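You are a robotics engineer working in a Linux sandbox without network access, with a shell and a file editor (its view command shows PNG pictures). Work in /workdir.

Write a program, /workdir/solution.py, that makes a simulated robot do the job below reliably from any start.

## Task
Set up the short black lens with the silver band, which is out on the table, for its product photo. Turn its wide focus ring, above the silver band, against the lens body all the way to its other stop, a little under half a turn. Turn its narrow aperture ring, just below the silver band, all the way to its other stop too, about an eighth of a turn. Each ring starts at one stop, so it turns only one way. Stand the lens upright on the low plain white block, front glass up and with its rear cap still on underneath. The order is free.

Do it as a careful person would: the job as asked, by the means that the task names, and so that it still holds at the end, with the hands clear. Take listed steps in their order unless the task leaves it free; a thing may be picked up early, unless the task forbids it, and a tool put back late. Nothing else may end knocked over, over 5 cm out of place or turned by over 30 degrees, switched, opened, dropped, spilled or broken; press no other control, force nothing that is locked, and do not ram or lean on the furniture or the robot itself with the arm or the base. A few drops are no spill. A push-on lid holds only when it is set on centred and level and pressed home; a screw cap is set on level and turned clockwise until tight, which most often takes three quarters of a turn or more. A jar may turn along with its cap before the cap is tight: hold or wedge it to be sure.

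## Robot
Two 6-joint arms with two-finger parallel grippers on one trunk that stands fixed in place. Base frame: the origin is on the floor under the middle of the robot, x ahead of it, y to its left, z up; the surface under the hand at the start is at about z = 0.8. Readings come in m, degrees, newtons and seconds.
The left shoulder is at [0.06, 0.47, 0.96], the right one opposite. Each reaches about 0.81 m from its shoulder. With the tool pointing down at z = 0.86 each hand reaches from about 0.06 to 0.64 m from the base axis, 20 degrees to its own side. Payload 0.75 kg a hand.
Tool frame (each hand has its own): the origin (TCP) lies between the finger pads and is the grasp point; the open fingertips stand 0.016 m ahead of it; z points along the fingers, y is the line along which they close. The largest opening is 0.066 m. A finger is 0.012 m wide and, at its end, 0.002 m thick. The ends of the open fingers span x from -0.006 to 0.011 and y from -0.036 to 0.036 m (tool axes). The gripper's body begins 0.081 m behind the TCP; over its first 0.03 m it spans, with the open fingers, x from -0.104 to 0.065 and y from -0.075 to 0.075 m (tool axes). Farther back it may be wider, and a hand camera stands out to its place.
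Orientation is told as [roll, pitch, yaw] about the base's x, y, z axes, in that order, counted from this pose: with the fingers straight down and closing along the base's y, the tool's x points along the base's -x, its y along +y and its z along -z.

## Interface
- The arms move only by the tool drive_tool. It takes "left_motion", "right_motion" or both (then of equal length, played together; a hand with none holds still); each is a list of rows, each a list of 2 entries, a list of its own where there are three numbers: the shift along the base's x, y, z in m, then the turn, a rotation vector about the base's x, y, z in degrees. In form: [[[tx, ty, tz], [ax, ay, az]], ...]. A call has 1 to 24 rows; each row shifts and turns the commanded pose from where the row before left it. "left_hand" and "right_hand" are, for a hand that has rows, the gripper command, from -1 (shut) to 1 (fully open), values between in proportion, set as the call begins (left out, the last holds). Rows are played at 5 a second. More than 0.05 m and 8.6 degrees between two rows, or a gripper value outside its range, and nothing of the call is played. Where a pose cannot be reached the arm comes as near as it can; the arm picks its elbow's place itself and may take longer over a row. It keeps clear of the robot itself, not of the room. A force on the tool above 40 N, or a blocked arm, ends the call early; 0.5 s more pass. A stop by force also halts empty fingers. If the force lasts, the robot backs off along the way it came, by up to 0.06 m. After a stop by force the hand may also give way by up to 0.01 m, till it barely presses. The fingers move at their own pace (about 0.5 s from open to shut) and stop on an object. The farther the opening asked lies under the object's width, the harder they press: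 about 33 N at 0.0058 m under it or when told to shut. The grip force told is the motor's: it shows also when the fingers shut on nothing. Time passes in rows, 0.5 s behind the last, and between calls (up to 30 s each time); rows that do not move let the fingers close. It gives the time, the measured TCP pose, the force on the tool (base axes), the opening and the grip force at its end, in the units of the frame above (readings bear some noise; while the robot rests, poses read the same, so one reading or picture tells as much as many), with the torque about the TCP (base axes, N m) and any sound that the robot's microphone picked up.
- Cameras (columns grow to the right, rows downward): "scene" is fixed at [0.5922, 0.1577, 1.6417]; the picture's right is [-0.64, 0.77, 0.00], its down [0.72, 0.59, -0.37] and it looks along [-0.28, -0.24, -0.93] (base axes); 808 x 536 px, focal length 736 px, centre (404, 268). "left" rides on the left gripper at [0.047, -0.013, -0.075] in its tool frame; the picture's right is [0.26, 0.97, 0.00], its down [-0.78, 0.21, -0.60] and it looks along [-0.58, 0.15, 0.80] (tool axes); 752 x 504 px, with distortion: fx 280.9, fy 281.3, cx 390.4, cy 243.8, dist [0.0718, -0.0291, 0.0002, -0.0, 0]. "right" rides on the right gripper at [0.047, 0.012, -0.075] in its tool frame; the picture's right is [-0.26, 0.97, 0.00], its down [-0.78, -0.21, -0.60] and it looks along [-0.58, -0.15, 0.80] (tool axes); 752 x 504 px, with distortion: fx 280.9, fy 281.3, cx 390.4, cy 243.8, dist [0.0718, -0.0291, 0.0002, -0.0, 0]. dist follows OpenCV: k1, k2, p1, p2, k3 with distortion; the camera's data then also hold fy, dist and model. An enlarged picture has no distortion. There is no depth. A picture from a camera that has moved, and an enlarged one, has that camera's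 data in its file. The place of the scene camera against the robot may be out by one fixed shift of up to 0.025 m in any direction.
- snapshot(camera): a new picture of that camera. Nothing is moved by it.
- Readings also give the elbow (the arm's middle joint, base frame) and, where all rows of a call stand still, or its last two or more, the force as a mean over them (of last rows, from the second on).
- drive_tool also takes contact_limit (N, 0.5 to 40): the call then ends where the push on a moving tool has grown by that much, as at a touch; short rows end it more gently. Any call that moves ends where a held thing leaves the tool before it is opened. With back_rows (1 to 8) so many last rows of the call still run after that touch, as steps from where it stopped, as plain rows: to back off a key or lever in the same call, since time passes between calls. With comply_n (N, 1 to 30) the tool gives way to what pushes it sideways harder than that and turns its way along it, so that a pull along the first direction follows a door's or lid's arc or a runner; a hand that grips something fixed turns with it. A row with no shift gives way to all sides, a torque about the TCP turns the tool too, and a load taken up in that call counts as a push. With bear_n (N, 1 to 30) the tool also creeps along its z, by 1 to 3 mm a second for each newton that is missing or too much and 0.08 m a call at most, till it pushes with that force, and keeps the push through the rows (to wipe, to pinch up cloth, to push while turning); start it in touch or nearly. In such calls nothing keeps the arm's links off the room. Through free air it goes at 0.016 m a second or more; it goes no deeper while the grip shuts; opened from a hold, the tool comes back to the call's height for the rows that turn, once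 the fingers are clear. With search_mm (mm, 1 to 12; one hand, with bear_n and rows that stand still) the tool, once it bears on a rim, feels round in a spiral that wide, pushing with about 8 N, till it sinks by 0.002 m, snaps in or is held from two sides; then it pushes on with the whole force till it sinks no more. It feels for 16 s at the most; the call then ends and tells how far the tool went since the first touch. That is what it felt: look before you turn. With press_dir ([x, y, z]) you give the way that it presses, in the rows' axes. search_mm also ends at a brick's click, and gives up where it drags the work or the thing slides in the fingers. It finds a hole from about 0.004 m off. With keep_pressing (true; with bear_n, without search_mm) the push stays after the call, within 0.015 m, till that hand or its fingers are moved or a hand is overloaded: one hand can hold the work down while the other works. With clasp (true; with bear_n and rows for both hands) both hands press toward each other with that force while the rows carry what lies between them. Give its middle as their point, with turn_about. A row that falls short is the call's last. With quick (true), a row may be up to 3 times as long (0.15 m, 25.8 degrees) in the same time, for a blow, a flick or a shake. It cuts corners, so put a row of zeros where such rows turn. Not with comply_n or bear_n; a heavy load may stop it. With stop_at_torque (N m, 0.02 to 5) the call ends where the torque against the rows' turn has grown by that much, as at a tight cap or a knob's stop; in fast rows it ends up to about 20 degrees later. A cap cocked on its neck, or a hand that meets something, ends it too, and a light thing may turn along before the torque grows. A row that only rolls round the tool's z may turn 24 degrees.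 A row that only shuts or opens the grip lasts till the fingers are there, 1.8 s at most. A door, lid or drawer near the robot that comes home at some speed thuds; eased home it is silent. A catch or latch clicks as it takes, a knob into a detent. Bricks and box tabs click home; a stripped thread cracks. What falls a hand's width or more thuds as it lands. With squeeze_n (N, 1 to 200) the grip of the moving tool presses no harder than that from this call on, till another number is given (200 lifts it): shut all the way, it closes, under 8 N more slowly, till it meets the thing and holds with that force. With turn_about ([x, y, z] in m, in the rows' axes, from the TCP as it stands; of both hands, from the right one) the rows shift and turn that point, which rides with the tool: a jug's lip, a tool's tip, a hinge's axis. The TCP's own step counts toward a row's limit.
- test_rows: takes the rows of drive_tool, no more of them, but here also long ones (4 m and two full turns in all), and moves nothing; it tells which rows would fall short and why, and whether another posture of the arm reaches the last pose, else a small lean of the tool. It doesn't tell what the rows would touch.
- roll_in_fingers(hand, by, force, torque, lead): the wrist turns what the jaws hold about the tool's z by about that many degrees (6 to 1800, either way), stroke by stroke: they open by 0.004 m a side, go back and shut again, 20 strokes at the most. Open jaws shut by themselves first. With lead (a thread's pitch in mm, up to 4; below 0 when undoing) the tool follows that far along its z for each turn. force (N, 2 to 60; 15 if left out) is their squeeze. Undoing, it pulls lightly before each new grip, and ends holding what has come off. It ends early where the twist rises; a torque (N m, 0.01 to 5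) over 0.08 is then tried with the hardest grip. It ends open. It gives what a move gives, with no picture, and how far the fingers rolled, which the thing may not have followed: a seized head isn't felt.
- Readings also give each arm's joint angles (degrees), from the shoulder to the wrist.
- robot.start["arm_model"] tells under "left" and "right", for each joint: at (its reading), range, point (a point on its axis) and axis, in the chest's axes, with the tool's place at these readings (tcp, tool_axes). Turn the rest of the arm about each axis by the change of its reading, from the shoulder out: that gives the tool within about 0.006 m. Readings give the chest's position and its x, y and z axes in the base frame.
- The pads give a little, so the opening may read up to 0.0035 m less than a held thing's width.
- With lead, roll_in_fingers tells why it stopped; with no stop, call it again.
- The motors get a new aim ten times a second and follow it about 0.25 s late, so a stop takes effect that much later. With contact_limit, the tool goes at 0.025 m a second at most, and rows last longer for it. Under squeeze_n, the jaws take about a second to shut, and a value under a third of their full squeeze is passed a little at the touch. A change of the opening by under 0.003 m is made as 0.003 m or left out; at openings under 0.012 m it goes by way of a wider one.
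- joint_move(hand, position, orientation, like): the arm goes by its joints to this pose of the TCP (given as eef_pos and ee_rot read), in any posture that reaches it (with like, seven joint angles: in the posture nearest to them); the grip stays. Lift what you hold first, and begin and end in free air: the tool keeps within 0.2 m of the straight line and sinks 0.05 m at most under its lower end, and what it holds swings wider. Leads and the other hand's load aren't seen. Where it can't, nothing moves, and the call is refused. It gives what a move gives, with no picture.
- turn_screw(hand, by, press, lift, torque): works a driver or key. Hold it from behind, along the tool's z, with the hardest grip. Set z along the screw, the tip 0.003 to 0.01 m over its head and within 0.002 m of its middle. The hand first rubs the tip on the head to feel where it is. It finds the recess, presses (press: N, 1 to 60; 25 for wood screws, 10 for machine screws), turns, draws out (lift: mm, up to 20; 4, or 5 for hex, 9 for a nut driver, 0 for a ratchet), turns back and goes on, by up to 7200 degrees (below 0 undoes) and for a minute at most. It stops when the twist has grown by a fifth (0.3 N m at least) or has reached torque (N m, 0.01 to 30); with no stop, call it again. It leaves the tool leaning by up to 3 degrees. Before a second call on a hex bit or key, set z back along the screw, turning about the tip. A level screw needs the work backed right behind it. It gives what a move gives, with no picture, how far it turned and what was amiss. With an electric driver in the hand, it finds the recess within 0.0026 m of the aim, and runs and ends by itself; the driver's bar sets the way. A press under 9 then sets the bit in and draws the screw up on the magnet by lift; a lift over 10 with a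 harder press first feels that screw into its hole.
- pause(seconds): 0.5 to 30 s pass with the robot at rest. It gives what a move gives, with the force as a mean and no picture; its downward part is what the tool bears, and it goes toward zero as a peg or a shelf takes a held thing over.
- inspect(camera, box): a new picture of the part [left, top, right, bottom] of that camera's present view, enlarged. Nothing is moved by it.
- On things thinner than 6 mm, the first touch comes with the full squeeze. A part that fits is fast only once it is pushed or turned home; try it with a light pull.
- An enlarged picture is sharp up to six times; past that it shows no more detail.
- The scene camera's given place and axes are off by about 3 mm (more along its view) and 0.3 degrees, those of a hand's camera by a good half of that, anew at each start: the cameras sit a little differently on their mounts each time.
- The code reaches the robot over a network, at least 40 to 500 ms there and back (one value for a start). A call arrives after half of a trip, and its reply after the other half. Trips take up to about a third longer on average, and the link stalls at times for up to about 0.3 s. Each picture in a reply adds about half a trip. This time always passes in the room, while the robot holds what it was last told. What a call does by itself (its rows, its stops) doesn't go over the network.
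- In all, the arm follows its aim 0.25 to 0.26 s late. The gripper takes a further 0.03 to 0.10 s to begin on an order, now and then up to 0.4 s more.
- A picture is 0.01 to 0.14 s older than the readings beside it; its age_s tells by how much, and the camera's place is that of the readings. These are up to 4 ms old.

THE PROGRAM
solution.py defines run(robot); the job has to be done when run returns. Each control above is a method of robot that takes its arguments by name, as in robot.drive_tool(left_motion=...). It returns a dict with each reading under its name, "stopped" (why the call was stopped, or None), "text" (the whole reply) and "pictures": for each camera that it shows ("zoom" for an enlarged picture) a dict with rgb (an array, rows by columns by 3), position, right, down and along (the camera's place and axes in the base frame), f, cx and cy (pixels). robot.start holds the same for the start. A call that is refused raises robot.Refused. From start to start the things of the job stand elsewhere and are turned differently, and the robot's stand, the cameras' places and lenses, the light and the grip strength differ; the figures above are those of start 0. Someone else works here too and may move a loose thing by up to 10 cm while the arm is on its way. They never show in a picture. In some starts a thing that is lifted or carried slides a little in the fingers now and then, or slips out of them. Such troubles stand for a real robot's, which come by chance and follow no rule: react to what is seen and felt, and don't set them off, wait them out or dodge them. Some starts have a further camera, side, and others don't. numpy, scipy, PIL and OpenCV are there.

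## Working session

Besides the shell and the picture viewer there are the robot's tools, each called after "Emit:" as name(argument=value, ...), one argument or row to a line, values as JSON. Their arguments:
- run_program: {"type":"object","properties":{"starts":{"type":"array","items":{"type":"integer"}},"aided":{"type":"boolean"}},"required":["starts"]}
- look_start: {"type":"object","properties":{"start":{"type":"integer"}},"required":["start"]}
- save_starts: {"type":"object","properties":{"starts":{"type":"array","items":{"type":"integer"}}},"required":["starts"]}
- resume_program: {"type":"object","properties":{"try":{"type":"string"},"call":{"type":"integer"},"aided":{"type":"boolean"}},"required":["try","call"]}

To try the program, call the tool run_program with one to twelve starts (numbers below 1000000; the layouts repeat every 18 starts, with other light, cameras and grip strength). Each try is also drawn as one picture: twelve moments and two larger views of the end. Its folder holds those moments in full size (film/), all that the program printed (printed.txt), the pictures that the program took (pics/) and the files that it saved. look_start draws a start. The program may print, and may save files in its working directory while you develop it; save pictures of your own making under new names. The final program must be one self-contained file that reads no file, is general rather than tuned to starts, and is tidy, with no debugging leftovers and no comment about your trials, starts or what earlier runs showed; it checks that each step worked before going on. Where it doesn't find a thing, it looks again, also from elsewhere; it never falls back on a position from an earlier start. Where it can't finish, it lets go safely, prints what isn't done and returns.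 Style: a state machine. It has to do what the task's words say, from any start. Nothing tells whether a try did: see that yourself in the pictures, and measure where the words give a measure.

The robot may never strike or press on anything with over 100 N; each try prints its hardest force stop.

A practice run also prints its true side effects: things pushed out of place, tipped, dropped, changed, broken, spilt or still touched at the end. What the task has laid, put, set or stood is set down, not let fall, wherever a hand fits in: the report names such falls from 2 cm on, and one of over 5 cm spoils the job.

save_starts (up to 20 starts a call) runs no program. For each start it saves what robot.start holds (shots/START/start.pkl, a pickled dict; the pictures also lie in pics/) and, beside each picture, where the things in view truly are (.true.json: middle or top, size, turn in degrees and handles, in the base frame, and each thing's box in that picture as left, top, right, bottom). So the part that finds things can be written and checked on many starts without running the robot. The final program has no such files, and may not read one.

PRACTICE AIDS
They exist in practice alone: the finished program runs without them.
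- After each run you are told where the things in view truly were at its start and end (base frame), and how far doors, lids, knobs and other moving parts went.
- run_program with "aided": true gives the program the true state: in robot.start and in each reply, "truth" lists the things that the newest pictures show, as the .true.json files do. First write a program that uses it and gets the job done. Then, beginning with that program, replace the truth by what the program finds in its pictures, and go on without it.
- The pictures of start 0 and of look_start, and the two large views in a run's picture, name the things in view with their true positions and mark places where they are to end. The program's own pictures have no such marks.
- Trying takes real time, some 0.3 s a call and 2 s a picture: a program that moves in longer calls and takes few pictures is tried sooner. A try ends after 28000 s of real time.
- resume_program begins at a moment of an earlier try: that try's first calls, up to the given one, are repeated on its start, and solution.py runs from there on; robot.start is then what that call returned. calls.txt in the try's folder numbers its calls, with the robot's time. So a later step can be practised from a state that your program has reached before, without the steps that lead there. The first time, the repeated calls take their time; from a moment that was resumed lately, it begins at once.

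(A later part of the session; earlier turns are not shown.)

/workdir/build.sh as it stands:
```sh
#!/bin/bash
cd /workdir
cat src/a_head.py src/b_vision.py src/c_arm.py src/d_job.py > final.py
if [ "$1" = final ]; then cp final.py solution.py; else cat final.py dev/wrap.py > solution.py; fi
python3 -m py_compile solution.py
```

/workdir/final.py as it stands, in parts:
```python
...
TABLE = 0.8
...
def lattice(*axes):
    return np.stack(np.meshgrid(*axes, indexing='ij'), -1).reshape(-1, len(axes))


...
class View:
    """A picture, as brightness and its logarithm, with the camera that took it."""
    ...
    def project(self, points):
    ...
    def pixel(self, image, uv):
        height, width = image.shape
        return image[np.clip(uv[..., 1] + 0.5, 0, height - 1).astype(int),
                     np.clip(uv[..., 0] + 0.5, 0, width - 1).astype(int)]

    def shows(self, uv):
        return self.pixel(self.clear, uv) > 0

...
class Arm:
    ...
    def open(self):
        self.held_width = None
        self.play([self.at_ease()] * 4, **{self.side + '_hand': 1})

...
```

```bash
cd /workdir; cat dev/wrap.py; cat dev/tv.sh; cat dev/k2.py; cat dev/g1.py; cat dev/mo.py; ls dev runs shots
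```

```text
# ======== dev wrapper
import pickle, time
np.set_printoptions(precision=1, suppress=True, linewidth=200)
LOG=[];FITS=[];TR={};NP=[0];FULL=open('trace.txt','w')
def P(*a): print(*a,file=FULL,flush=True)
def tr():
    o=''
    if 'rear lens cap' in TR:
        t=TR['rear lens cap'];o+=f" cap{t['centre']} y{t['yaw']} t{t['tilt']}"
    for n,k in(('focus ring','foc'),('fixed telephoto aperture ring','ap')):
        if n in TR:o+=f" {k} {TR[n]['now']}"
    return o
class Spy:
    def __init__(s,r): s.r=r;s.start=r.start;s.Refused=r.Refused;s.n=0;LOG.append(('start',{},{a:b for a,b in r.start.items() if a!='pictures'}))
    def __getattr__(s,name):
        def f(**k):
            assert s.n<900
            r=getattr(s.r,name)(**k);s.n+=1;LOG.append((name,k,{a:b for a,b in r.items() if a!='pictures'}))
            for t in r.get('truth',[]): TR[t['name']]=t
            if name!='snapshot':
                for h in('left','right'):
                    if h+'_motion' in k or k.get('hand')==h:
                        ex=[l for l in r['text'].split('\n') if l.split(':')[0] not in r and 'allow a turn' not in l]
                        P(f"  #{s.n} {r['time']:.0f}s {name[:5]} {h[0]} n{len(k.get(h+'_motion',[]))} p{np.array(r[h+'_eef_pos'])*1e3} F{np.array(r[h+'_force'])} Tz {r['left_ft_torque'][2]:.2f} {r['right_ft_torque'][2]:.2f} w {r['left_width']*1e3:.1f} {r['right_width']*1e3:.1f} q{np.delete(r[h+'_joint angles'],2)}",k.get(h+'_hand',''),r['stopped'] or '',ex or '',tr() if r.get('truth') else '')
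            return r
        return f
def overlay(view,lens=None,block=None,up=UP):
    im=cv2.cvtColor((255*((view.light-12).clip(0)/255.)**.6).astype('uint8'),cv2.COLOR_GRAY2BGR);im[...,0]=np.where(view.clear>0,im[...,0],120)
    if lens is not None:
        for p in lens_edges(view,lens)[1]: cv2.circle(im,tuple(np.clip(np.round(p),-999,9999).astype(int).tolist()),0,(0,255,0),-1)
    if block is not None:
        c=np.array([[1,1,0],[1,-1,0],[-1,-1,0],[-1,1,0]])*.045@(frame_of(up)@about_z(block.yaw)).T+block.top
        for p in view.project(c): cv2.circle(im,tuple(np.clip(np.round(p),-999,9999).astype(int).tolist()),2,(0,0,255),-1)
    NP[0]+=1;cv2.imwrite(f'v{NP[0]:03d}.jpg',im);return NP[0]
DEPTH=[0]
def spy_fn(name):
    f=globals()[name]
    def g(view,*a,**k):
        DEPTH[0]+=1
        try: r=f(view,*a,**k)
        finally: DEPTH[0]-=1
        if DEPTH[0]==0:
            FITS.append((name,NP[0]+1,dict(vars(view),light=view.light.astype('float16'),gray=None,clear=np.packbits(view.clear)),[tuple(x) if isinstance(x,tuple) else x for x in a],k,(None if r[0] is None else tuple(r[0]),r[1])))
            if isinstance(r[0],Lens): P(f' {name} v{overlay(view,lens=r[0])} foot{r[0].foot*1e3} tilt{np.degrees(r[0].axis[:2])} share {r[1]:.2f}',tr())
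            elif r[0] is None: P(f' {name} v{overlay(view)} none')
            else: P(f' {name} v{overlay(view,block=r[0],up=a[1])} top{r[0].top*1e3} yaw {r[0].yaw} share {r[1]:.2f}',TR.get('low display block',{}).get('centre',''))
        return r
    globals()[name]=g
for n in('track_lens','search_lens','search_block'): spy_fn(n)
def spy_m(cls,name,after=None):
    f=getattr(cls,name)
    def g(self,*a,**k):
        if not after: P(name.upper(),*[getattr(x,'side',None) or np.round(x,3).tolist() for x in a if not callable(x) and not isinstance(x,list)])
        r=f(self,*a,**k)
        if after: after(self,*a,**k)
        return r
    g.__name__=name;setattr(cls,name,g)
for n in 'survey fetch hold pinch turn_ring put_back carry place check take bring transfer set_down release_ring let_go stand_up'.split():
    if hasattr(Job,n): spy_m(Job,n)
spy_m(Arm,'move',lambda s,goal,**k:P(f'   move {s.side[0]} miss{(s.pose.p-goal.p)*1e3} rot{turn_between(goal.R,s.pose.R)} bias{np.round(s.bias,1)}'))
def run(robot):
    spy=Spy(robot)
    try:
        j=Job(spy);P('cal',j.left.finger_shift*1e3,j.left.finger_share,j.right.finger_shift*1e3,j.right.finger_share);j.run()
    finally: pickle.dump(LOG,open('log.pkl','wb'));pickle.dump(FITS,open('fits.pkl','wb'))
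#!/bin/bash
# compact trace view; ring steps are folded
python3 - "$@" <<'P'
import sys,glob,re
f=sorted(glob.glob(f'/workdir/runs/{sys.argv[1]}*/trace.txt'))[0];L=open(f).read().split('\n');o=[];ring=False;buf=[]
for l in L:
    l=re.sub(r' F\[[^]]*\]| q\[[^]]*\]','',l) if 'F' not in sys.argv[2:] else l
    l=re.sub(r' +',' ',l).replace('np.float64','')
    if l.startswith(' move') and 'm' not in sys.argv[2:]: continue
    if ring and l.startswith(' #'): buf.append(l);continue
    if buf: o+=buf[:1]+[' ...']+buf[-4:] if len(buf)>6 and 'r' not in sys.argv[2:] else buf;buf=[]
    ring=l.startswith('TURN_RING');o.append(l[:210])
print('\n'.join(o+buf))
P
exec(open('final.py').read())
import pickle,json,glob,time
np.set_printoptions(precision=3,suppress=True,linewidth=200)
class R: pass
for s in range(18):
    r=R();r.start=pickle.load(open(f'shots/{s}/start.pkl','rb'));j=Job(r);T={}
    for f in glob.glob(f'shots/{s}/pics/*.true.json'):
        for t in json.load(open(f))['things']: T[t['name']]=t
    j.right.bend_sign=-1
    j.lens=Lens(np.array(T['fixed telephoto lens']['centre'])-[0,0,.048],UP);j.block=Block(np.array(T['low display block']['centre'])+[0,0,.02],0);j.first_foot=j.lens.foot
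    t0=time.time();o=f'{s:2d} L{j.lens.foot[:2]} B{j.block.top[:2]} '
    spot=j.work_spot();o+=f'spot{spot[:2]} '
    if j.choose().__name__=='fetch':
        a,p,f,l=j.plan_carry([(j.left,70),(j.left,60),(j.left,50),(j.right,25),(j.left,40),(j.left,32)],j.lens.foot,spot)
        o+=f'{a.side} {p} {f:.0f} {l:.0f} '
    j.lens=Lens(spot,UP)
    c,az=j.best_azimuth(j.lens.foot);o+=f'az {az} c {c:.3f} '
    a,p,f,l=j.plan_carry([(j.right,32),(j.right,25),(j.right,18)],j.lens.foot,j.block.top);o+=f'carry {p} {f:.0f} {l:.0f}'
    print(o,np.round(j.right.joints_for(ring_pose(j.lens,az,RINGS[0]))),np.round(j.left.joints_for(j.from_above(spot,.83))[2]),np.round(j.right.joints_for(barrel_pose(j.lens,f,p))[2]),'%.1fs'%(time.time()-t0))
exec(open('final.py').read())
import pickle,sys,re,glob
np.set_printoptions(precision=2,suppress=True,linewidth=220)
class R: pass
def arms(s):
    r=R();r.start=pickle.load(open(f'shots/{s%18}/start.pkl','rb'));j=Job(r);j.right.bend_sign=-1;return j
def tau(arm,q,F,T):
    out=[];p0=arm.pose_at(q)
    for i in range(6):
        p1=arm.pose_at(q+np.eye(6)[i]*.01);d=np.radians(.01)
        out.append((p1.p-p0.p)@F/d+np.radians(turn_between(p0.R,p1.R))@T/d)
    return np.array(out)
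def walk(run):
    s=int(run.split('start')[1]);j=arms(s);L=pickle.load(open(f'runs/{run}/log.pkl','rb'));cmd={}
    for i,(n,k,r) in enumerate(L):
        if n=='snapshot': continue
        j.left.readings.update(r)
        for a in(j.left,j.right):
            h=a.side
            if n=='start': cmd[h]=a.pose;continue
            if k.get('hand')==h: cmd[h]=Pose(np.array(k['position']),Rotation.from_euler('xyz',k['orientation'],degrees=True).as_matrix()@about_y(180))
            elif h+'_motion' in k:
                for t,w in k[h+'_motion']: cmd[h]=Pose(cmd[h].p+t,turn(w)@cmd[h].R)
                if r['stopped']: cmd[h]=a.pose
            else: continue
            q=a.joints_for(a.pose)
            yield i,a,k,r,q,a.joints_for(cmd[h]),tau(a,q,np.array(r[h+'_force']),np.array(r[h+'_ft_torque'])),cmd[h]
if __name__=='__main__':
    for i,a,k,r,q,qc,t,c in walk('012_start0'):
        if 149<=i<=163 and a.side=='right': print(i,q[:3],'lag',(q-qc)[:3],'model',a.friction(q)[0][:3],a.friction(q)[1][:3],'tau',t[:3])
        if i==163: cc=c;break
    P=[[459.6,124.5,891.2],[459.3,124.,894.5],[459.6,125.2,901.6],[460.2,126.3,911.1],[459.,126.,913.4]]
    Q=[[52.4,55.1],[52.4,53.9],[52.3,52.3],[52.2,50.4],[52.1,49.6]];FF=[[-5.3,-9.3,-5.1],[-1.8,-4.1,-10.8],[.7,.6,-12.4],[5.7,9.8,-14.],[10.4,20.,-18.]]
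    for n in range(5):
        qc=a.joints_for(Pose(cc.p+UP*.015*(n+1),cc.R));qq=q.copy();qq[1]+=Q[n][0]-52.4;qq[2]+=Q[n][1]-56
        print(qq[:3],'lag',(qq-qc)[:3],tau(a,qq,np.array(FF[n]),np.zeros(3))[:3])
    print()
    for run in('012_start0','012_start3'):
      for i,a,k,r,q,qc,t,c in walk(run):
        if len(k.get(a.side+'_motion',[]))==2 and a.width<.06 and a.side+'_hand' not in k: print(run,i,a.side,q[:3],'lag',(q-qc)[:3],'model',a.friction(q)[0][:3],a.friction(q)[1][:3],'tau',t[:3])
import sys,glob,cv2,numpy as np
# montage of overlays: mo.py run n n n ...
d=sorted(glob.glob(f'/workdir/runs/{sys.argv[1]}*'))[0]
ims=[cv2.resize(cv2.imread(f'{d}/v{int(n):03d}.jpg'),(752,504)) for n in sys.argv[2:]]
while len(ims)%2: ims.append(ims[0]*0)
cv2.imwrite('/workdir/pics/a.jpg',np.vstack([np.hstack(ims[i:i+2]) for i in range(0,len(ims),2)]))
dev:
base.py
e1.py
e2.py
e3.py
e4.py
e5.py
e6.py
f1.py
f2.py
f3.py
fr.pkl
g1.py
hl.py
j1.py
k1.py
k2.py
m1.py
m2.py
mo.py
t1.py
t2.py
t3.py
tv.sh
v1.py
v2.py
v3.py
vis.py
wrap.py
x1.py
x2.py

runs:
002_start0
003_start0
004_start0
005_start3
006_start0
006_start12
006_start3
006_start7
007_start0
007_start3
008_start3
009_start3
010_start3
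011_start0
011_start1
011_start2
011_start3
012_start0
012_start10
012_start2
012_start3
012_start4
012_start7
013_start0

shots:
0
1
10
11
12
13
14
15
16
17
2
3
4
5
6
7
8
9
```

```bash
cd /workdir; ./build.sh; python3 dev/k2.py; python3 - <<'P'
import json,glob
for s in range(18):
    T={}
    for f in glob.glob(f'shots/{s}/pics/*.true.json'):
        for t in json.load(open(f))['things']: T[t['name']]=t
    print(s,{k[:14]:([round(x,2) for x in v.get('centre',v.get('top',[]))]) for k,v in T.items()})
P
```

```text
 0 L[0.49 0.09] B[ 0.509 -0.076] spot[0.46 0.13] left 70 -41 -40 az 40 c 0.000 carry 32 41 26 [ 62.  70.  54.  60. -24. -49.] 49.0 48.0 0.6s
 1 L[0.49 0.04] B[ 0.539 -0.118] spot[0.46 0.13] left 70 -45 -40 az 40 c 0.000 carry 32 41 21 [ 62.  70.  54.  60. -24. -50.] 49.0 48.0 0.6s
 2 L[0.44 0.09] B[ 0.452 -0.107] spot[0.44 0.11] az 40 c 0.000 carry 32 42 28 [ 63.  65.  65.  52. -28. -40.] 50.0 60.0 0.6s
 3 L[0.44 0.09] B[ 0.47  -0.073] spot[0.44 0.11] az 40 c 0.000 carry 32 42 29 [ 63.  65.  64.  52. -28. -40.] 50.0 60.0 0.6s
 4 L[0.54 0.14] B[0.552 0.02 ] spot[0.47 0.14] left 70 -35 -39 az 40 c 0.003 carry 32 41 30 [ 62.  73.  49.  65. -23. -56.] 49.0 41.0 0.5s
 5 L[0.49 0.04] B[ 0.531 -0.127] spot[0.46 0.13] left 70 -45 -40 az 40 c 0.000 carry 32 41 21 [ 62.  70.  54.  60. -24. -49.] 49.0 48.0 0.6s
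 6 L[0.49 0.09] B[ 0.514 -0.07 ] spot[0.46 0.13] left 70 -41 -40 az 40 c 0.000 carry 32 41 26 [ 62.  70.  54.  60. -24. -49.] 49.0 48.0 0.6s
 7 L[0.54 0.04] B[ 0.573 -0.118] spot[0.46 0.13] left 60 -42 -40 az 40 c 0.000 carry 32 41 19 [ 62.  70.  54.  60. -24. -49.] 50.0 48.0 0.6s
 8 L[0.44 0.09] B[ 0.465 -0.085] spot[0.44 0.11] az 40 c 0.000 carry 32 42 29 [ 63.  65.  65.  52. -28. -40.] 50.0 60.0 0.6s
 9 L[0.49 0.09] B[ 0.512 -0.049] spot[0.46 0.13] left 70 -41 -40 az 40 c 0.000 carry 32 41 28 [ 62.  70.  54.  60. -24. -49.] 49.0 48.0 0.6s
10 L[0.44 0.14] B[0.471 0.009] spot[0.44 0.15] az 40 c 0.022 carry 32 43 34 [ 65.  72.  50.  68. -26. -56.] 60.0 45.0 0.4s
11 L[0.49 0.09] B[ 0.532 -0.063] spot[0.46 0.13] left 70 -41 -40 az 40 c 0.000 carry 32 41 26 [ 62.  70.  54.  60. -24. -49.] 49.0 48.0 0.8s
12 L[0.44 0.09] B[ 0.485 -0.04 ] spot[0.44 0.12] az 40 c 0.000 carry 32 42 30 [ 64.  67.  61.  55. -27. -44.] 53.0 56.0 0.5s
13 L[0.49 0.09] B[ 0.531 -0.114] spot[0.46 0.13] left 70 -41 -40 az 40 c 0.000 carry 32 41 22 [ 62.  70.  54.  60. -24. -49.] 49.0 48.0 0.6s
14 L[0.54 0.04] B[ 0.57 -0.1 ] spot[0.46 0.13] left 60 -42 -40 az 40 c 0.000 carry 32 41 21 [ 62.  70.  54.  60. -24. -50.] 50.0 48.0 0.6s
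15 L[0.49 0.09] B[ 0.5   -0.087] spot[0.46 0.13] left 70 -41 -40 az 40 c 0.000 carry 32 41 26 [ 62.  70.  54.  60. -24. -49.] 49.0 48.0 0.6s
16 L[0.49 0.04] B[ 0.502 -0.152] spot[0.46 0.13] left 70 -45 -40 az 40 c 0.000 carry 32 41 21 [ 62.  70.  54.  60. -24. -49.] 49.0 48.0 0.8s
17 L[0.54 0.04] B[ 0.584 -0.098] spot[0.46 0.13] left 60 -42 -40 az 40 c 0.000 carry 32 41 20 [ 62.  70.  54.  60. -24. -50.] 49.0 48.0 0.6s
0 {'focus ring': [0.49, 0.09, 0.86], 'fixed telephot': [0.49, 0.09, 0.85], 'rear lens cap': [0.49, 0.09, 0.81], 'low display bl': [0.51, -0.08, 0.82], 'zip pull': [0.66, 0.32, 0.86]}
1 {'focus ring': [0.49, 0.04, 0.86], 'fixed telephot': [0.49, 0.04, 0.85], 'rear lens cap': [0.49, 0.04, 0.81], 'low display bl': [0.54, -0.12, 0.82], 'zip pull': [0.66, 0.27, 0.86]}
2 {'focus ring': [0.44, 0.09, 0.86], 'fixed telephot': [0.44, 0.09, 0.85], 'rear lens cap': [0.44, 0.09, 0.81], 'low display bl': [0.45, -0.11, 0.82], 'zip pull': [0.74, 0.29, 1.03]}
3 {'focus ring': [0.44, 0.09, 0.86], 'fixed telephot': [0.44, 0.09, 0.85], 'rear lens cap': [0.44, 0.09, 0.81], 'low display bl': [0.47, -0.07, 0.82], 'zip pull': [0.61, 0.32, 0.86]}
4 {'focus ring': [0.54, 0.14, 0.86], 'fixed telephot': [0.54, 0.14, 0.85], 'rear lens cap': [0.54, 0.14, 0.81], 'low display bl': [0.55, 0.02, 0.82]}
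5 {'focus ring': [0.49, 0.04, 0.86], 'fixed telephot': [0.49, 0.04, 0.85], 'rear lens cap': [0.49, 0.04, 0.81], 'low display bl': [0.53, -0.13, 0.82]}
6 {'focus ring': [0.49, 0.09, 0.86], 'fixed telephot': [0.49, 0.09, 0.85], 'rear lens cap': [0.49, 0.09, 0.81], 'low display bl': [0.51, -0.07, 0.82], 'zip pull': [0.66, 0.32, 0.86]}
7 {'focus ring': [0.54, 0.04, 0.86], 'fixed telephot': [0.54, 0.04, 0.85], 'rear lens cap': [0.54, 0.04, 0.81], 'low display bl': [0.57, -0.12, 0.82], 'zip pull': [0.71, 0.27, 0.86]}
8 {'focus ring': [0.44, 0.09, 0.86], 'fixed telephot': [0.44, 0.09, 0.85], 'rear lens cap': [0.44, 0.09, 0.81], 'low display bl': [0.47, -0.09, 0.82], 'zip pull': [0.74, 0.29, 1.03], 'card door': [0.64, 0.5, 0.94], 'battery door': [0.67, 0.46, 0.92], 'flash battery ': [0.7, 0.41, 0.87], 'flash gun': [0.71, 0.41, 0.84]}
9 {'focus ring': [0.49, 0.09, 0.86], 'fixed telephot': [0.49, 0.09, 0.85], 'rear lens cap': [0.49, 0.09, 0.81], 'low display bl': [0.51, -0.05, 0.82], 'zip pull': [0.74, 0.26, 0.85]}
10 {'focus ring': [0.44, 0.14, 0.86], 'fixed telephot': [0.44, 0.14, 0.85], 'rear lens cap': [0.44, 0.14, 0.81], 'low display bl': [0.47, 0.01, 0.82], 'zip pull': [0.69, 0.31, 0.85]}
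11 {'focus ring': [0.49, 0.09, 0.86], 'fixed telephot': [0.49, 0.09, 0.85], 'rear lens cap': [0.49, 0.09, 0.81], 'low display bl': [0.53, -0.06, 0.82]}
12 {'focus ring': [0.44, 0.09, 0.86], 'fixed telephot': [0.44, 0.09, 0.85], 'rear lens cap': [0.44, 0.09, 0.81], 'low display bl': [0.48, -0.04, 0.82], 'zip pull': [0.61, 0.32, 0.86]}
13 {'focus ring': [0.49, 0.09, 0.86], 'fixed telephot': [0.49, 0.09, 0.85], 'rear lens cap': [0.49, 0.09, 0.81], 'low display bl': [0.53, -0.11, 0.82], 'zip pull': [0.66, 0.32, 0.86]}
14 {'focus ring': [0.54, 0.04, 0.86], 'fixed telephot': [0.54, 0.04, 0.85], 'rear lens cap': [0.54, 0.04, 0.81], 'low display bl': [0.57, -0.1, 0.82], 'zip pull': [0.71, 0.27, 0.86]}
15 {'focus ring': [0.49, 0.09, 0.86], 'fixed telephot': [0.49, 0.09, 0.85], 'rear lens cap': [0.49, 0.09, 0.81], 'low display bl': [0.5, -0.09, 0.82], 'zip pull': [0.66, 0.32, 0.86]}
16 {'focus ring': [0.49, 0.04, 0.86], 'fixed telephot': [0.49, 0.04, 0.85], 'rear lens cap': [0.49, 0.04, 0.81], 'low display bl': [0.5, -0.15, 0.82], 'zip pull': [0.66, 0.27, 0.86]}
17 {'focus ring': [0.54, 0.04, 0.86], 'fixed telephot': [0.54, 0.04, 0.85], 'rear lens cap': [0.54, 0.04, 0.81], 'low display bl': [0.58, -0.1, 0.82]}
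```

View /workdir/start0/pics/000_scene.png

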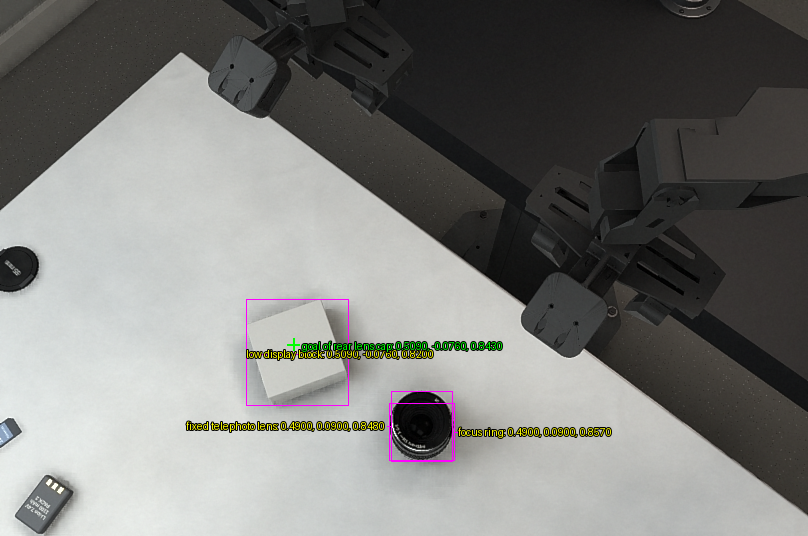

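```bash
cd /workdir; for r in runs/011* runs/012* runs/013*; do echo "== $r"; cat $r/printed.txt | head -8; grep -n -i "force\|block" $r/trace.txt | grep "#" | cut -c1-230; done
```

```text
== runs/011_start0
carry: the right camera does not show the lens where it was
place: found nothing to set the lens on
letting go: found nothing to set the lens on
carry: the right camera does not show the lens where it was
Not done: the lens is not standing on the block
== runs/011_start1
turn_ring: left arm stopped: stopped in row 3 (left hand): the force on the tool passed its limit at 40 N (the readings are from after the stop); the commanded pose is now the measured one
Done.
83:  #54 107s drive l n3 p[462.3  95.6 926. ] F[-18.1  16.2  -8.2] Tz 0.00 -0.11 w 59.0 62.4 q[43.1 47.  42.2 -0.3 93.7 97.5]  stopped in row 3 (left hand): the force on the tool passed its limit at 40 N (the readings are from aft
== runs/011_start2
pinch: the right camera does not show the lens where it was
carry: the right camera does not show the lens where it was
carry: the right hand does not come to the lens
Not done: the lens is not standing on the block
== runs/011_start3
pinch: the fingers are not on the focus ring
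no stop felt at the focus ring
no stop felt at the focus ring
no stop felt at the focus ring
no stop felt at the focus ring
no stop felt at the focus ring
no stop felt at the focus ring
no stop felt at the focus ring
== runs/012_start0
carry: stopped in row 10 (right hand): the force on the tool passed its limit at 40 N (the readings are from after the stop); the commanded pose is now the measured one
carry: stopped in row 8 (right hand): the force on the tool passed its limit at 40 N (the readings are from after the stop); the commanded pose is now the measured one
carry: stopped in row 9 (right hand): the force on the tool passed its limit at 40 N (the readings are from after the stop); the commanded pose is now the measured one
carry: stopped in row 9 (right hand): the force on the tool passed its limit at 40 N (the readings are from after the stop); the commanded pose is now the measured one
Not done: the lens is not standing on the block
226:  #164 322s drive r n15 p[460.2 123.8 901.8] F[2.7 3.8 0. ] Tz 0.00 -0.03 w 66.0 59.4 q[  60.5   52.3   52.   144.6  -29.1 -136.6]  stopped in row 10 (right hand): the force on the tool passed its limit at 40 N (the readings a
268:  #193 392s drive r n15 p[455.9 115.4 894. ] F[2.1 4.4 0.3] Tz 0.03 -0.30 w 66.0 59.4 q[  61.1   49.9   60.4  127.7  -23.6 -120.8]  stopped in row 8 (right hand): the force on the tool passed its limit at 40 N (the readings ar
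310:  #221 458s drive r n15 p[459.7 115.2 901.4] F[2.8 4.7 1.2] Tz 0.00 -0.26 w 66.0 59.1 q[  60.3   50.1   57.   139.8  -26.3 -132.1]  stopped in row 9 (right hand): the force on the tool passed its limit at 40 N (the readings ar
348:  #246 518s drive r n15 p[457.4 111.4 897.1] F[2.8 5.1 0. ] Tz 0.01 -0.27 w 66.0 59.1 q[  60.4   49.2   60.3  134.   -24.1 -126.2]  stopped in row 9 (right hand): the force on the tool passed its limit at 40 N (the readings ar
== runs/012_start10
carry: stopped in row 9 (right hand): the force on the tool passed its limit at 40 N (the readings are from after the stop); the commanded pose is now the measured one
carry: stopped in row 8 (right hand): the force on the tool passed its limit at 40 N (the readings are from after the stop); the commanded pose is now the measured one
carry: stopped in row 10 (right hand): the force on the tool passed its limit at 40 N (the readings are from after the stop); the commanded pose is now the measured one
carry: stopped in row 10 (right hand): the force on the tool passed its limit at 40 N (the readings are from after the stop); the commanded pose is now the measured one
Not done: the lens is not standing on the block
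210:  #156 308s drive r n15 p[466.1 130.6 890.5] F[ 2.2  6.3 -0.7] Tz 0.04 -0.31 w 65.9 59.4 q[  60.6   53.5   56.6  120.9  -20.1 -112.3]  stopped in row 9 (right hand): the force on the tool passed its limit at 40 N (the readings
240:  #175 354s drive r n15 p[468.8 129.3 892.5] F[3.6 7.2 0.6] Tz 0.00 -0.34 w 65.9 59.4 q[  60.3   53.3   56.7  120.2  -19.8 -111.6]  stopped in row 8 (right hand): the force on the tool passed its limit at 40 N (the readings ar
277:  #199 412s drive r n15 p[464.7 129.1 902.5] F[ 0.  -0.7 -1.6] Tz 0.06 0.18 w 65.9 59.4 q[  60.4   54.2   48.3  146.4  -30.6 -139.1]  stopped in row 10 (right hand): the force on the tool passed its limit at 40 N (the readings
314:  #224 474s drive r n15 p[464.9 122.7 902.6] F[ 0.9  3.3 -1. ] Tz 0.00 0.10 w 65.9 59.4 q[  59.8   51.8   53.8  143.3  -25.8 -134. ]  stopped in row 10 (right hand): the force on the tool passed its limit at 40 N (the readings
== runs/012_start2
carry: stopped in row 8 (right hand): the force on the tool passed its limit at 40 N (the readings are from after the stop); the commanded pose is now the measured one
carry: the lens is not between the fingers
carry: stopped in row 8 (right hand): the force on the tool passed its limit at 40 N (the readings are from after the stop); the commanded pose is now the measured one
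carry: the right hand does not come to the lens
Not done: the lens is not standing on the block
217:  #163 266s drive r n15 p[429.1 131.7 896. ] F[ 3.3  7.6 -0.9] Tz 0.01 -0.25 w 65.9 59.4 q[  64.8   50.3   60.8  117.2  -26.2 -110.9]  stopped in row 8 (right hand): the force on the tool passed its limit at 40 N (the readings
317:  #233 407s drive r n15 p[428.  139.4 898.7] F[1.4 5.3 1.2] Tz 0.00 -0.27 w 65.9 59.1 q[  65.1   51.4   57.8  121.7  -26.8 -116. ]  stopped in row 8 (right hand): the force on the tool passed its limit at 40 N (the readings ar
== runs/012_start3
carry: stopped in row 5 (right hand): the force on the tool passed its limit at 40 N (the readings are from after the stop); the commanded pose is now the measured one
Done.
230:  #168 305s drive r n24 p[452.1  78.7 911. ] F[ -6.6 -12.7  -0.8] Tz 0.04 -0.06 w 66.0 59.2 q[  60.4   41.9   73.2  113.4  -22.5 -103.7]  stopped in row 5 (right hand): the force on the tool passed its limit at 40 N (the readi
== runs/012_start4
carry: stopped in row 9 (right hand): the force on the tool passed its limit at 40 N (the readings are from after the stop); the commanded pose is now the measured one
carry: the right hand does not come to the lens
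carry: stopped in row 10 (right hand): the force on the tool passed its limit at 40 N (the readings are from after the stop); the commanded pose is now the measured one
carry: stopped in row 9 (right hand): the force on the tool passed its limit at 40 N (the readings are from after the stop); the commanded pose is now the measured one
Not done: the lens is not standing on the block
221:  #163 292s drive r n15 p[472.  120.7 899.5] F[ 3.2  3.6 -1.5] Tz -0.01 0.21 w 65.9 59.7 q[  60.1   53.1   52.6  136.5  -27.3 -130.3]  stopped in row 9 (right hand): the force on the tool passed its limit at 40 N (the readings
289:  #207 390s drive r n15 p[471.7 116.4 896.6] F[2.8 2.5 0.5] Tz 0.01 -0.09 w 65.9 59.5 q[  60.1   52.3   54.7  133.9  -26.4 -127.3]  stopped in row 10 (right hand): the force on the tool passed its limit at 40 N (the readings a
332:  #236 453s drive r n15 p[470.4 113.2 895. ] F[ 2.9  6.1 -0.5] Tz 0.02 -0.34 w 65.9 59.5 q[  59.8   51.8   55.3  136.7  -26.9 -129.8]  stopped in row 9 (right hand): the force on the tool passed its limit at 40 N (the readings
== runs/012_start7
fetch: stopped in row 3 (left hand): the force on the tool passed its limit at 40 N (the readings are from after the stop); the commanded pose is now the measured one
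carry: stopped in row 10 (right hand): the force on the tool passed its limit at 40 N (the readings are from after the stop); the commanded pose is now the measured one
carry: the lens is not between the fingers
carry: stopped in row 9 (right hand): the force on the tool passed its limit at 40 N (the readings are from after the stop); the commanded pose is now the measured one
Not done: the lens is not standing on the block
30:  #17 32s drive l n19 p[524.8  53.4 900.2] F[-19.3  18.2  -5.3] Tz 0.02 0.00 w 59.2 66.0 q[41.9 39.  67.  -0.1 43.7  1.2]  stopped in row 3 (left hand): the force on the tool passed its limit at 40 N (the readings are from afte
273:  #195 321s drive r n15 p[455.6 120.7 893.4] F[ -7.1 -15.1  -1.5] Tz -0.01 0.23 w 66.0 59.2 q[  61.7   53.1   51.7  140.5  -32.5 -135.8]  stopped in row 10 (right hand): the force on the tool passed its limit at 40 N (the read
341:  #238 409s drive r n15 p[450.7 117.5 891.1] F[ 0.9  1.9 -1.8] Tz 0.03 0.00 w 66.0 59.2 q[  62.3   51.1   57.7  129.8  -28.3 -124.9]  stopped in row 9 (right hand): the force on the tool passed its limit at 40 N (the readings 
== runs/013_start0
up [0, 0, 15] 5 [459.6 124.5 891.2] [-5.3 -9.3 -5.1] |F| 12 [ 0.2 -0.1  0.2] [  60.6   52.4   55.1  138.3  -24.9 -129.8] 
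up [0, 0, 15] 5 [459.3 124.  894.5] [ -1.8  -4.1 -10.8] |F| 12 [ 0.2 -0.2  0.2] [  60.6   52.4   53.9  141.3  -26.6 -133. ] 
up [0, 0, 15] 5 [459.6 125.2 901.6] [  0.7   0.6 -12.4] |F| 12 [ 0.2 -0.1  0.2] [  60.6   52.3   52.3  144.1  -28.4 -136.2] 
up [0, 0, 15] 5 [460.2 126.3 911.1] [  5.7   9.8 -14. ] |F| 18 [ 0.  -0.1  0. ] [  60.6   52.2   50.4  146.6  -30.5 -139. ] 
up [0, 0, 15] 5 [459.  126.  913.4] [ 10.4  20.  -18. ] |F| 29 [ 0.2 -0.2  0.2] [  60.6   52.1   49.6  148.7  -31.7 -141.4] 
in [-6, -9, 0] 5 [457.9 123.1 907.7] [-11.2 -20.5  -2.6] |F| 24 [ 0.2 -0.1  0.2] [  60.6   52.1   50.5  148.4  -31.8 -141. ] stopped in row 3 (
in [-6, -9, 0] 5 [453.  115.2 892.4] [14.2 26.  -5.3] |F| 30 [-0.1  0.1 -0.2] [  60.6   51.    55.   146.   -29.9 -138.1] 
in [-6, -9, 0] 5 [447.3 106.2 892. ] [12.7 24.  -7.7] |F| 28 [-0.1  0.1 -0.2] [  60.7   48.4   60.1  143.2  -27.9 -134.8] grep: runs/013_start0/trace.txt: No such file or directory
```

```bash
cd /workdir; for r in 012_start2 012_start4 012_start7 012_start10; do echo "== $r"; dev/tv.sh $r | awk '/^CARRY/{f=1} f' | grep -v "^ #" | head -24; done
```

```text
== 012_start2
CARRY
TAKE right 41.174 32
 track_lens v23 foot[432.9 141.7 791.6] tilt[-1.6 3.7] share 0.78 cap[0.444, 0.115, 0.806] y159.0 t0 foc 150.0 ap 45.0
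 track_lens v24 foot[437.7 143.1 800.8] tilt[-1.8 1.6] share 0.84 cap[0.444, 0.115, 0.806] y159.0 t0 foc 150.0 ap 45.0
 track_lens v25 foot[442.4 137.9 804.3] tilt[-4.2 0.9] share 0.74 cap[0.444, 0.115, 0.806] y159.0 t0 foc 150.0 ap 45.0
 track_lens v26 foot[439.7 137. 802.2] tilt[-4.1 1.5] share 0.71 cap[0.444, 0.115, 0.806] y159.0 t0 foc 150.0 ap 45.0
 track_lens v27 foot[446.2 138.1 803.7] tilt[-6.2 0.3] share 0.74 cap[0.444, 0.117, 0.806] y161.0 t0 foc 150.0 ap 45.0
 track_lens v28 foot[442.4 137.5 802.4] tilt[-4.3 0.4] share 0.81 cap[0.444, 0.117, 0.806] y161.0 t0 foc 150.0 ap 45.0
TRANSFER right [0.45, -0.088, 0.842] 0.84 -14.649
BRING right 0.053
LET_GO
SURVEY
 search_block v29 top[ 450.9 -124.1 840. ] yaw 60 share 0.97 [0.452, -0.107, 0.82]
 search_lens v30 foot[440.1 107.3 804.8] tilt[-0. 0.3] share 0.97 cap[0.441, 0.12, 0.806] y162.0 t0 foc 150.0 ap 45.0
CARRY
TAKE right 41.623 32
 track_lens v31 foot[430.3 147.5 791.8] tilt[-1.5 3.7] share 0.75 cap[0.441, 0.12, 0.806] y162.0 t0 foc 150.0 ap 45.0
 track_lens v32 foot[434.8 148.4 801.5] tilt[-2.2 1.5] share 0.82 cap[0.441, 0.12, 0.806] y162.0 t0 foc 150.0 ap 45.0
 track_lens v33 foot[439. 143.4 804.1] tilt[-4.2 1. ] share 0.70 cap[0.441, 0.12, 0.806] y162.0 t0 foc 150.0 ap 45.0
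 track_lens v34 foot[437. 143. 802.7] tilt[-4. 1.3] share 0.72 cap[0.441, 0.12, 0.806] y162.0 t0 foc 150.0 ap 45.0
 track_lens v35 foot[442.9 144.1 803.8] tilt[-6.2 0.2] share 0.73 cap[0.441, 0.123, 0.806] y165.0 t0 foc 150.0 ap 45.0
 track_lens v36 foot[442.5 144. 801.7] tilt[-1.8 1.5] share 0.69 cap[0.441, 0.123, 0.806] y165.0 t0 foc 150.0 ap 45.0
 track_lens v37 foot[443.8 142. 801.6] tilt[-0.1 2.2] share 0.72 cap[0.441, 0.123, 0.806] y165.0 t0 foc 150.0 ap 45.0
 track_lens v38 foot[446.2 142.8 805. ] tilt[-6. 0.] share 0.80 cap[0.441, 0.123, 0.806] y165.0 t0 foc 150.0 ap 45.0
== 012_start4
CARRY
TAKE right 39.823 32
 track_lens v24 foot[484.3 128.3 797.5] tilt[0.9 1.1] share 0.71 cap[0.481, 0.13, 0.806] y147.0 t0 foc 150.0 ap 45.0
 track_lens v25 foot[482.2 126.8 798.6] tilt[-1.8 0.2] share 0.83 cap[0.481, 0.13, 0.806] y147.0 t0 foc 150.0 ap 45.0
 track_lens v26 foot[483.4 127.1 799.8] tilt[-2.3 0.3] share 0.75 cap[0.481, 0.13, 0.806] y147.0 t0 foc 150.0 ap 45.0
 track_lens v27 foot[480.1 127.1 798.3] tilt[0.2 0.5] share 0.79 cap[0.481, 0.13, 0.806] y147.0 t0 foc 150.0 ap 45.0
TRANSFER right [0.551, 0.015, 0.838] 0.84 -10.083
BRING right 0.053
LET_GO
SURVEY
 search_block v28 top[558.5 25.5 840. ] yaw 84 share 0.82 [0.552, 0.02, 0.82]
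 search_lens v29 foot[487.7 134.6 800.3] tilt[0.2 0.4] share 0.91 cap[0.482, 0.129, 0.806] y147.0 t0 foc 150.0 ap 45.0
CARRY
TAKE right 39.723 32
 track_lens v30 foot[484.2 126.1 800.3] tilt[-2.2 -0.4] share 0.85 cap[0.482, 0.129, 0.806] y147.0 t0 foc 150.0 ap 45.0
 track_lens v31 foot[482. 125.4 798.2] tilt[1.1 0.9] share 0.67 cap[0.482, 0.129, 0.806] y147.0 t0 foc 150.0 ap 45.0
 track_lens v32 foot[484.2 125.3 795.2] tilt[4.2 2.5] share 0.71 cap[0.482, 0.129, 0.806] y147.0 t0 foc 150.0 ap 45.0
 track_lens v33 foot[485.5 125.6 798.8] tilt[0.8 1. ] share 0.59 cap[0.482, 0.128, 0.806] y147.0 t0 foc 150.0 ap 45.0
 track_lens v34 foot[481.5 124.3 798.9] tilt[-0.7 0.3] share 0.68 cap[0.482, 0.128, 0.806] y147.0 t0 foc 150.0 ap 45.0
 track_lens v35 foot[484.2 124.5 797.3] tilt[2. 1.3] share 0.75 cap[0.482, 0.128, 0.806] y147.0 t0 foc 150.0 ap 45.0
LET_GO
SURVEY
 search_block v36 top[558.3 24. 840. ] yaw 84 share 0.82 [0.552, 0.02, 0.82]
 search_lens v37 foot[488.3 133.7 799.8] tilt[0.3 0.4] share 0.91 cap[0.482, 0.128, 0.806] y147.0 t0 foc 150.0 ap 45.0
== 012_start7
CARRY
TAKE right 39.968 32
 track_lens v36 foot[468.3 124.7 798.3] tilt[-4.8 1.6] share 0.77 cap[0.469, 0.127, 0.806] y160.0 t0 foc 150.0 ap 45.0
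 track_lens v37 foot[470.8 128.7 799.7] tilt[-3.4 3. ] share 0.78 cap[0.469, 0.127, 0.806] y160.0 t0 foc 150.0 ap 45.0
 track_lens v38 foot[462.8 120.4 793.6] tilt[1.4 5.4] share 0.57 cap[0.469, 0.127, 0.806] y160.0 t0 foc 150.0 ap 45.0
 track_lens v39 foot[464.8 120.2 792. ] tilt[-1.1 4.7] share 0.47 cap[0.469, 0.127, 0.806] y160.0 t0 foc 150.0 ap 45.0
 track_lens v40 foot[463.2 119.4 792.1] tilt[0.8 4.8] share 0.74 cap[0.469, 0.127, 0.806] y160.0 t0 foc 150.0 ap 45.0
TRANSFER right [0.568, -0.129, 0.832] 0.84 -21.153
BRING right 0.053
LET_GO
SURVEY
 search_block v41 top[ 587.6 -116. 840. ] yaw 6 share 0.80 [0.573, -0.118, 0.82]
 search_lens v42 foot[481.5 129.9 810.2] tilt[ 0.4 -0.1] share 1.00 cap[0.469, 0.127, 0.806] y160.0 t0 foc 150.0 ap 45.0
CARRY
TAKE right 40.035 32
 track_lens v43 foot[466.9 124. 798.2] tilt[-4.8 1.7] share 0.75 cap[0.468, 0.126, 0.806] y160.0 t0 foc 150.0 ap 45.0
 track_lens v44 foot[467.5 127.7 801.3] tilt[-3.7 2.4] share 0.82 cap[0.468, 0.126, 0.806] y160.0 t0 foc 150.0 ap 45.0
 track_lens v45 foot[466.3 122.2 797.3] tilt[-4.8 2.3] share 0.74 cap[0.468, 0.126, 0.806] y160.0 t0 foc 150.0 ap 45.0
 track_lens v46 foot[464.6 122.1 796.9] tilt[-1.6 3.7] share 0.66 cap[0.468, 0.126, 0.806] y160.0 t0 foc 150.0 ap 45.0
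 track_lens v47 foot[463.8 119.6 794.6] tilt[-3.6 3.3] share 0.70 cap[0.468, 0.126, 0.806] y160.0 t0 foc 150.0 ap 45.0
 track_lens v48 foot[468.2 121.5 794.1] tilt[-0.9 3.9] share 0.72 cap[0.468, 0.126, 0.806] y160.0 t0 foc 150.0 ap 45.0
LET_GO
SURVEY
 search_block v49 top[ 587.8 -117.5 840. ] yaw 6 share 0.80 [0.573, -0.118, 0.82]
== 012_start10
CARRY
TAKE right 41.376 25
 track_lens v25 foot[474.8 139.4 797.6] tilt[ 0.5 -0.8] share 0.80 cap[0.464, 0.149, 0.806] y151.0 t0 foc 150.0 ap 45.0
 track_lens v26 foot[476.3 139.9 798.6] tilt[ 0.3 -1. ] share 0.87 cap[0.464, 0.149, 0.806] y151.0 t0 foc 150.0 ap 45.0
 track_lens v27 foot[472.8 140.6 798.3] tilt[ 1.3 -0.8] share 0.71 cap[0.464, 0.149, 0.806] y151.0 t0 foc 150.0 ap 45.0
 track_lens v28 foot[470. 141.7 799. ] tilt[ 1.7 -1.5] share 0.61 cap[0.464, 0.149, 0.806] y151.0 t0 foc 150.0 ap 45.0
TRANSFER right [0.477, -0.0, 0.839] 0.84 -7.578
BRING right 0.053
LET_GO
SURVEY
 search_block v29 top[482.6 12.6 840. ] yaw 42 share 1.00 [0.471, 0.009, 0.82]
 search_lens v30 foot[476.6 151.4 805. ] tilt[0.2 0.2] share 0.93 cap[0.467, 0.147, 0.806] y151.0 t0 foc 150.0 ap 45.0
CARRY
TAKE right 41.144 25
 track_lens v31 foot[477.1 137.4 797.7] tilt[ 0.2 -0.9] share 0.77 cap[0.467, 0.147, 0.806] y151.0 t0 foc 150.0 ap 45.0
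 track_lens v32 foot[475.6 138.5 798.7] tilt[ 0.9 -1.2] share 0.73 cap[0.467, 0.147, 0.806] y151.0 t0 foc 150.0 ap 45.0
 track_lens v33 foot[472.8 139.8 798.5] tilt[ 1. -1.4] share 0.53 cap[0.467, 0.147, 0.806] y151.0 t0 foc 150.0 ap 45.0
TRANSFER right [0.478, -0.0, 0.839] 0.84 -7.347
BRING right 0.053
LET_GO
SURVEY
 search_block v34 top[482.6 12.6 840. ] yaw 42 share 1.00 [0.471, 0.009, 0.82]
 search_lens v35 foot[476.6 147.4 804.6] tilt[0.2 0.2] share 0.93 cap[0.467, 0.143, 0.806] y151.0 t0 foc 150.0 ap 45.0
CARRY
```

```bash
cd /workdir; cat > dev/r1.py <<'P'
exec(open('final.py').read())
import pickle,json,glob
ims=[]
for s in range(18):
    st=pickle.load(open(f'shots/{s}/start.pkl','rb'));v=View(st['pictures']['scene'])
    xs,ys=np.arange(.8,.2,-.003),np.arange(.45,-.35,-.003)
    pts=lattice(xs,ys,[TABLE]).reshape(len(xs),len(ys),3);uv=v.project(pts)
    im=(v.pixel(v.light,uv)*v.shows(uv)).clip(0,255).astype('uint8');im=cv2.cvtColor(im,cv2.COLOR_GRAY2BGR)
    for x in(.3,.4,.5): im[int((.8-x)/.003),::4]=(0,0,255)
    cv2.putText(im,str(s)+' '+','.join(k[0] for k in st['pictures']),(3,15),0,.5,(0,200,0),1);ims.append(im)
cv2.imwrite('pics/a.jpg',np.vstack([np.hstack(ims[i:i+6]) for i in range(0,18,6)]))
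P
python3 dev/r1.py
```

```text
(no output)
```

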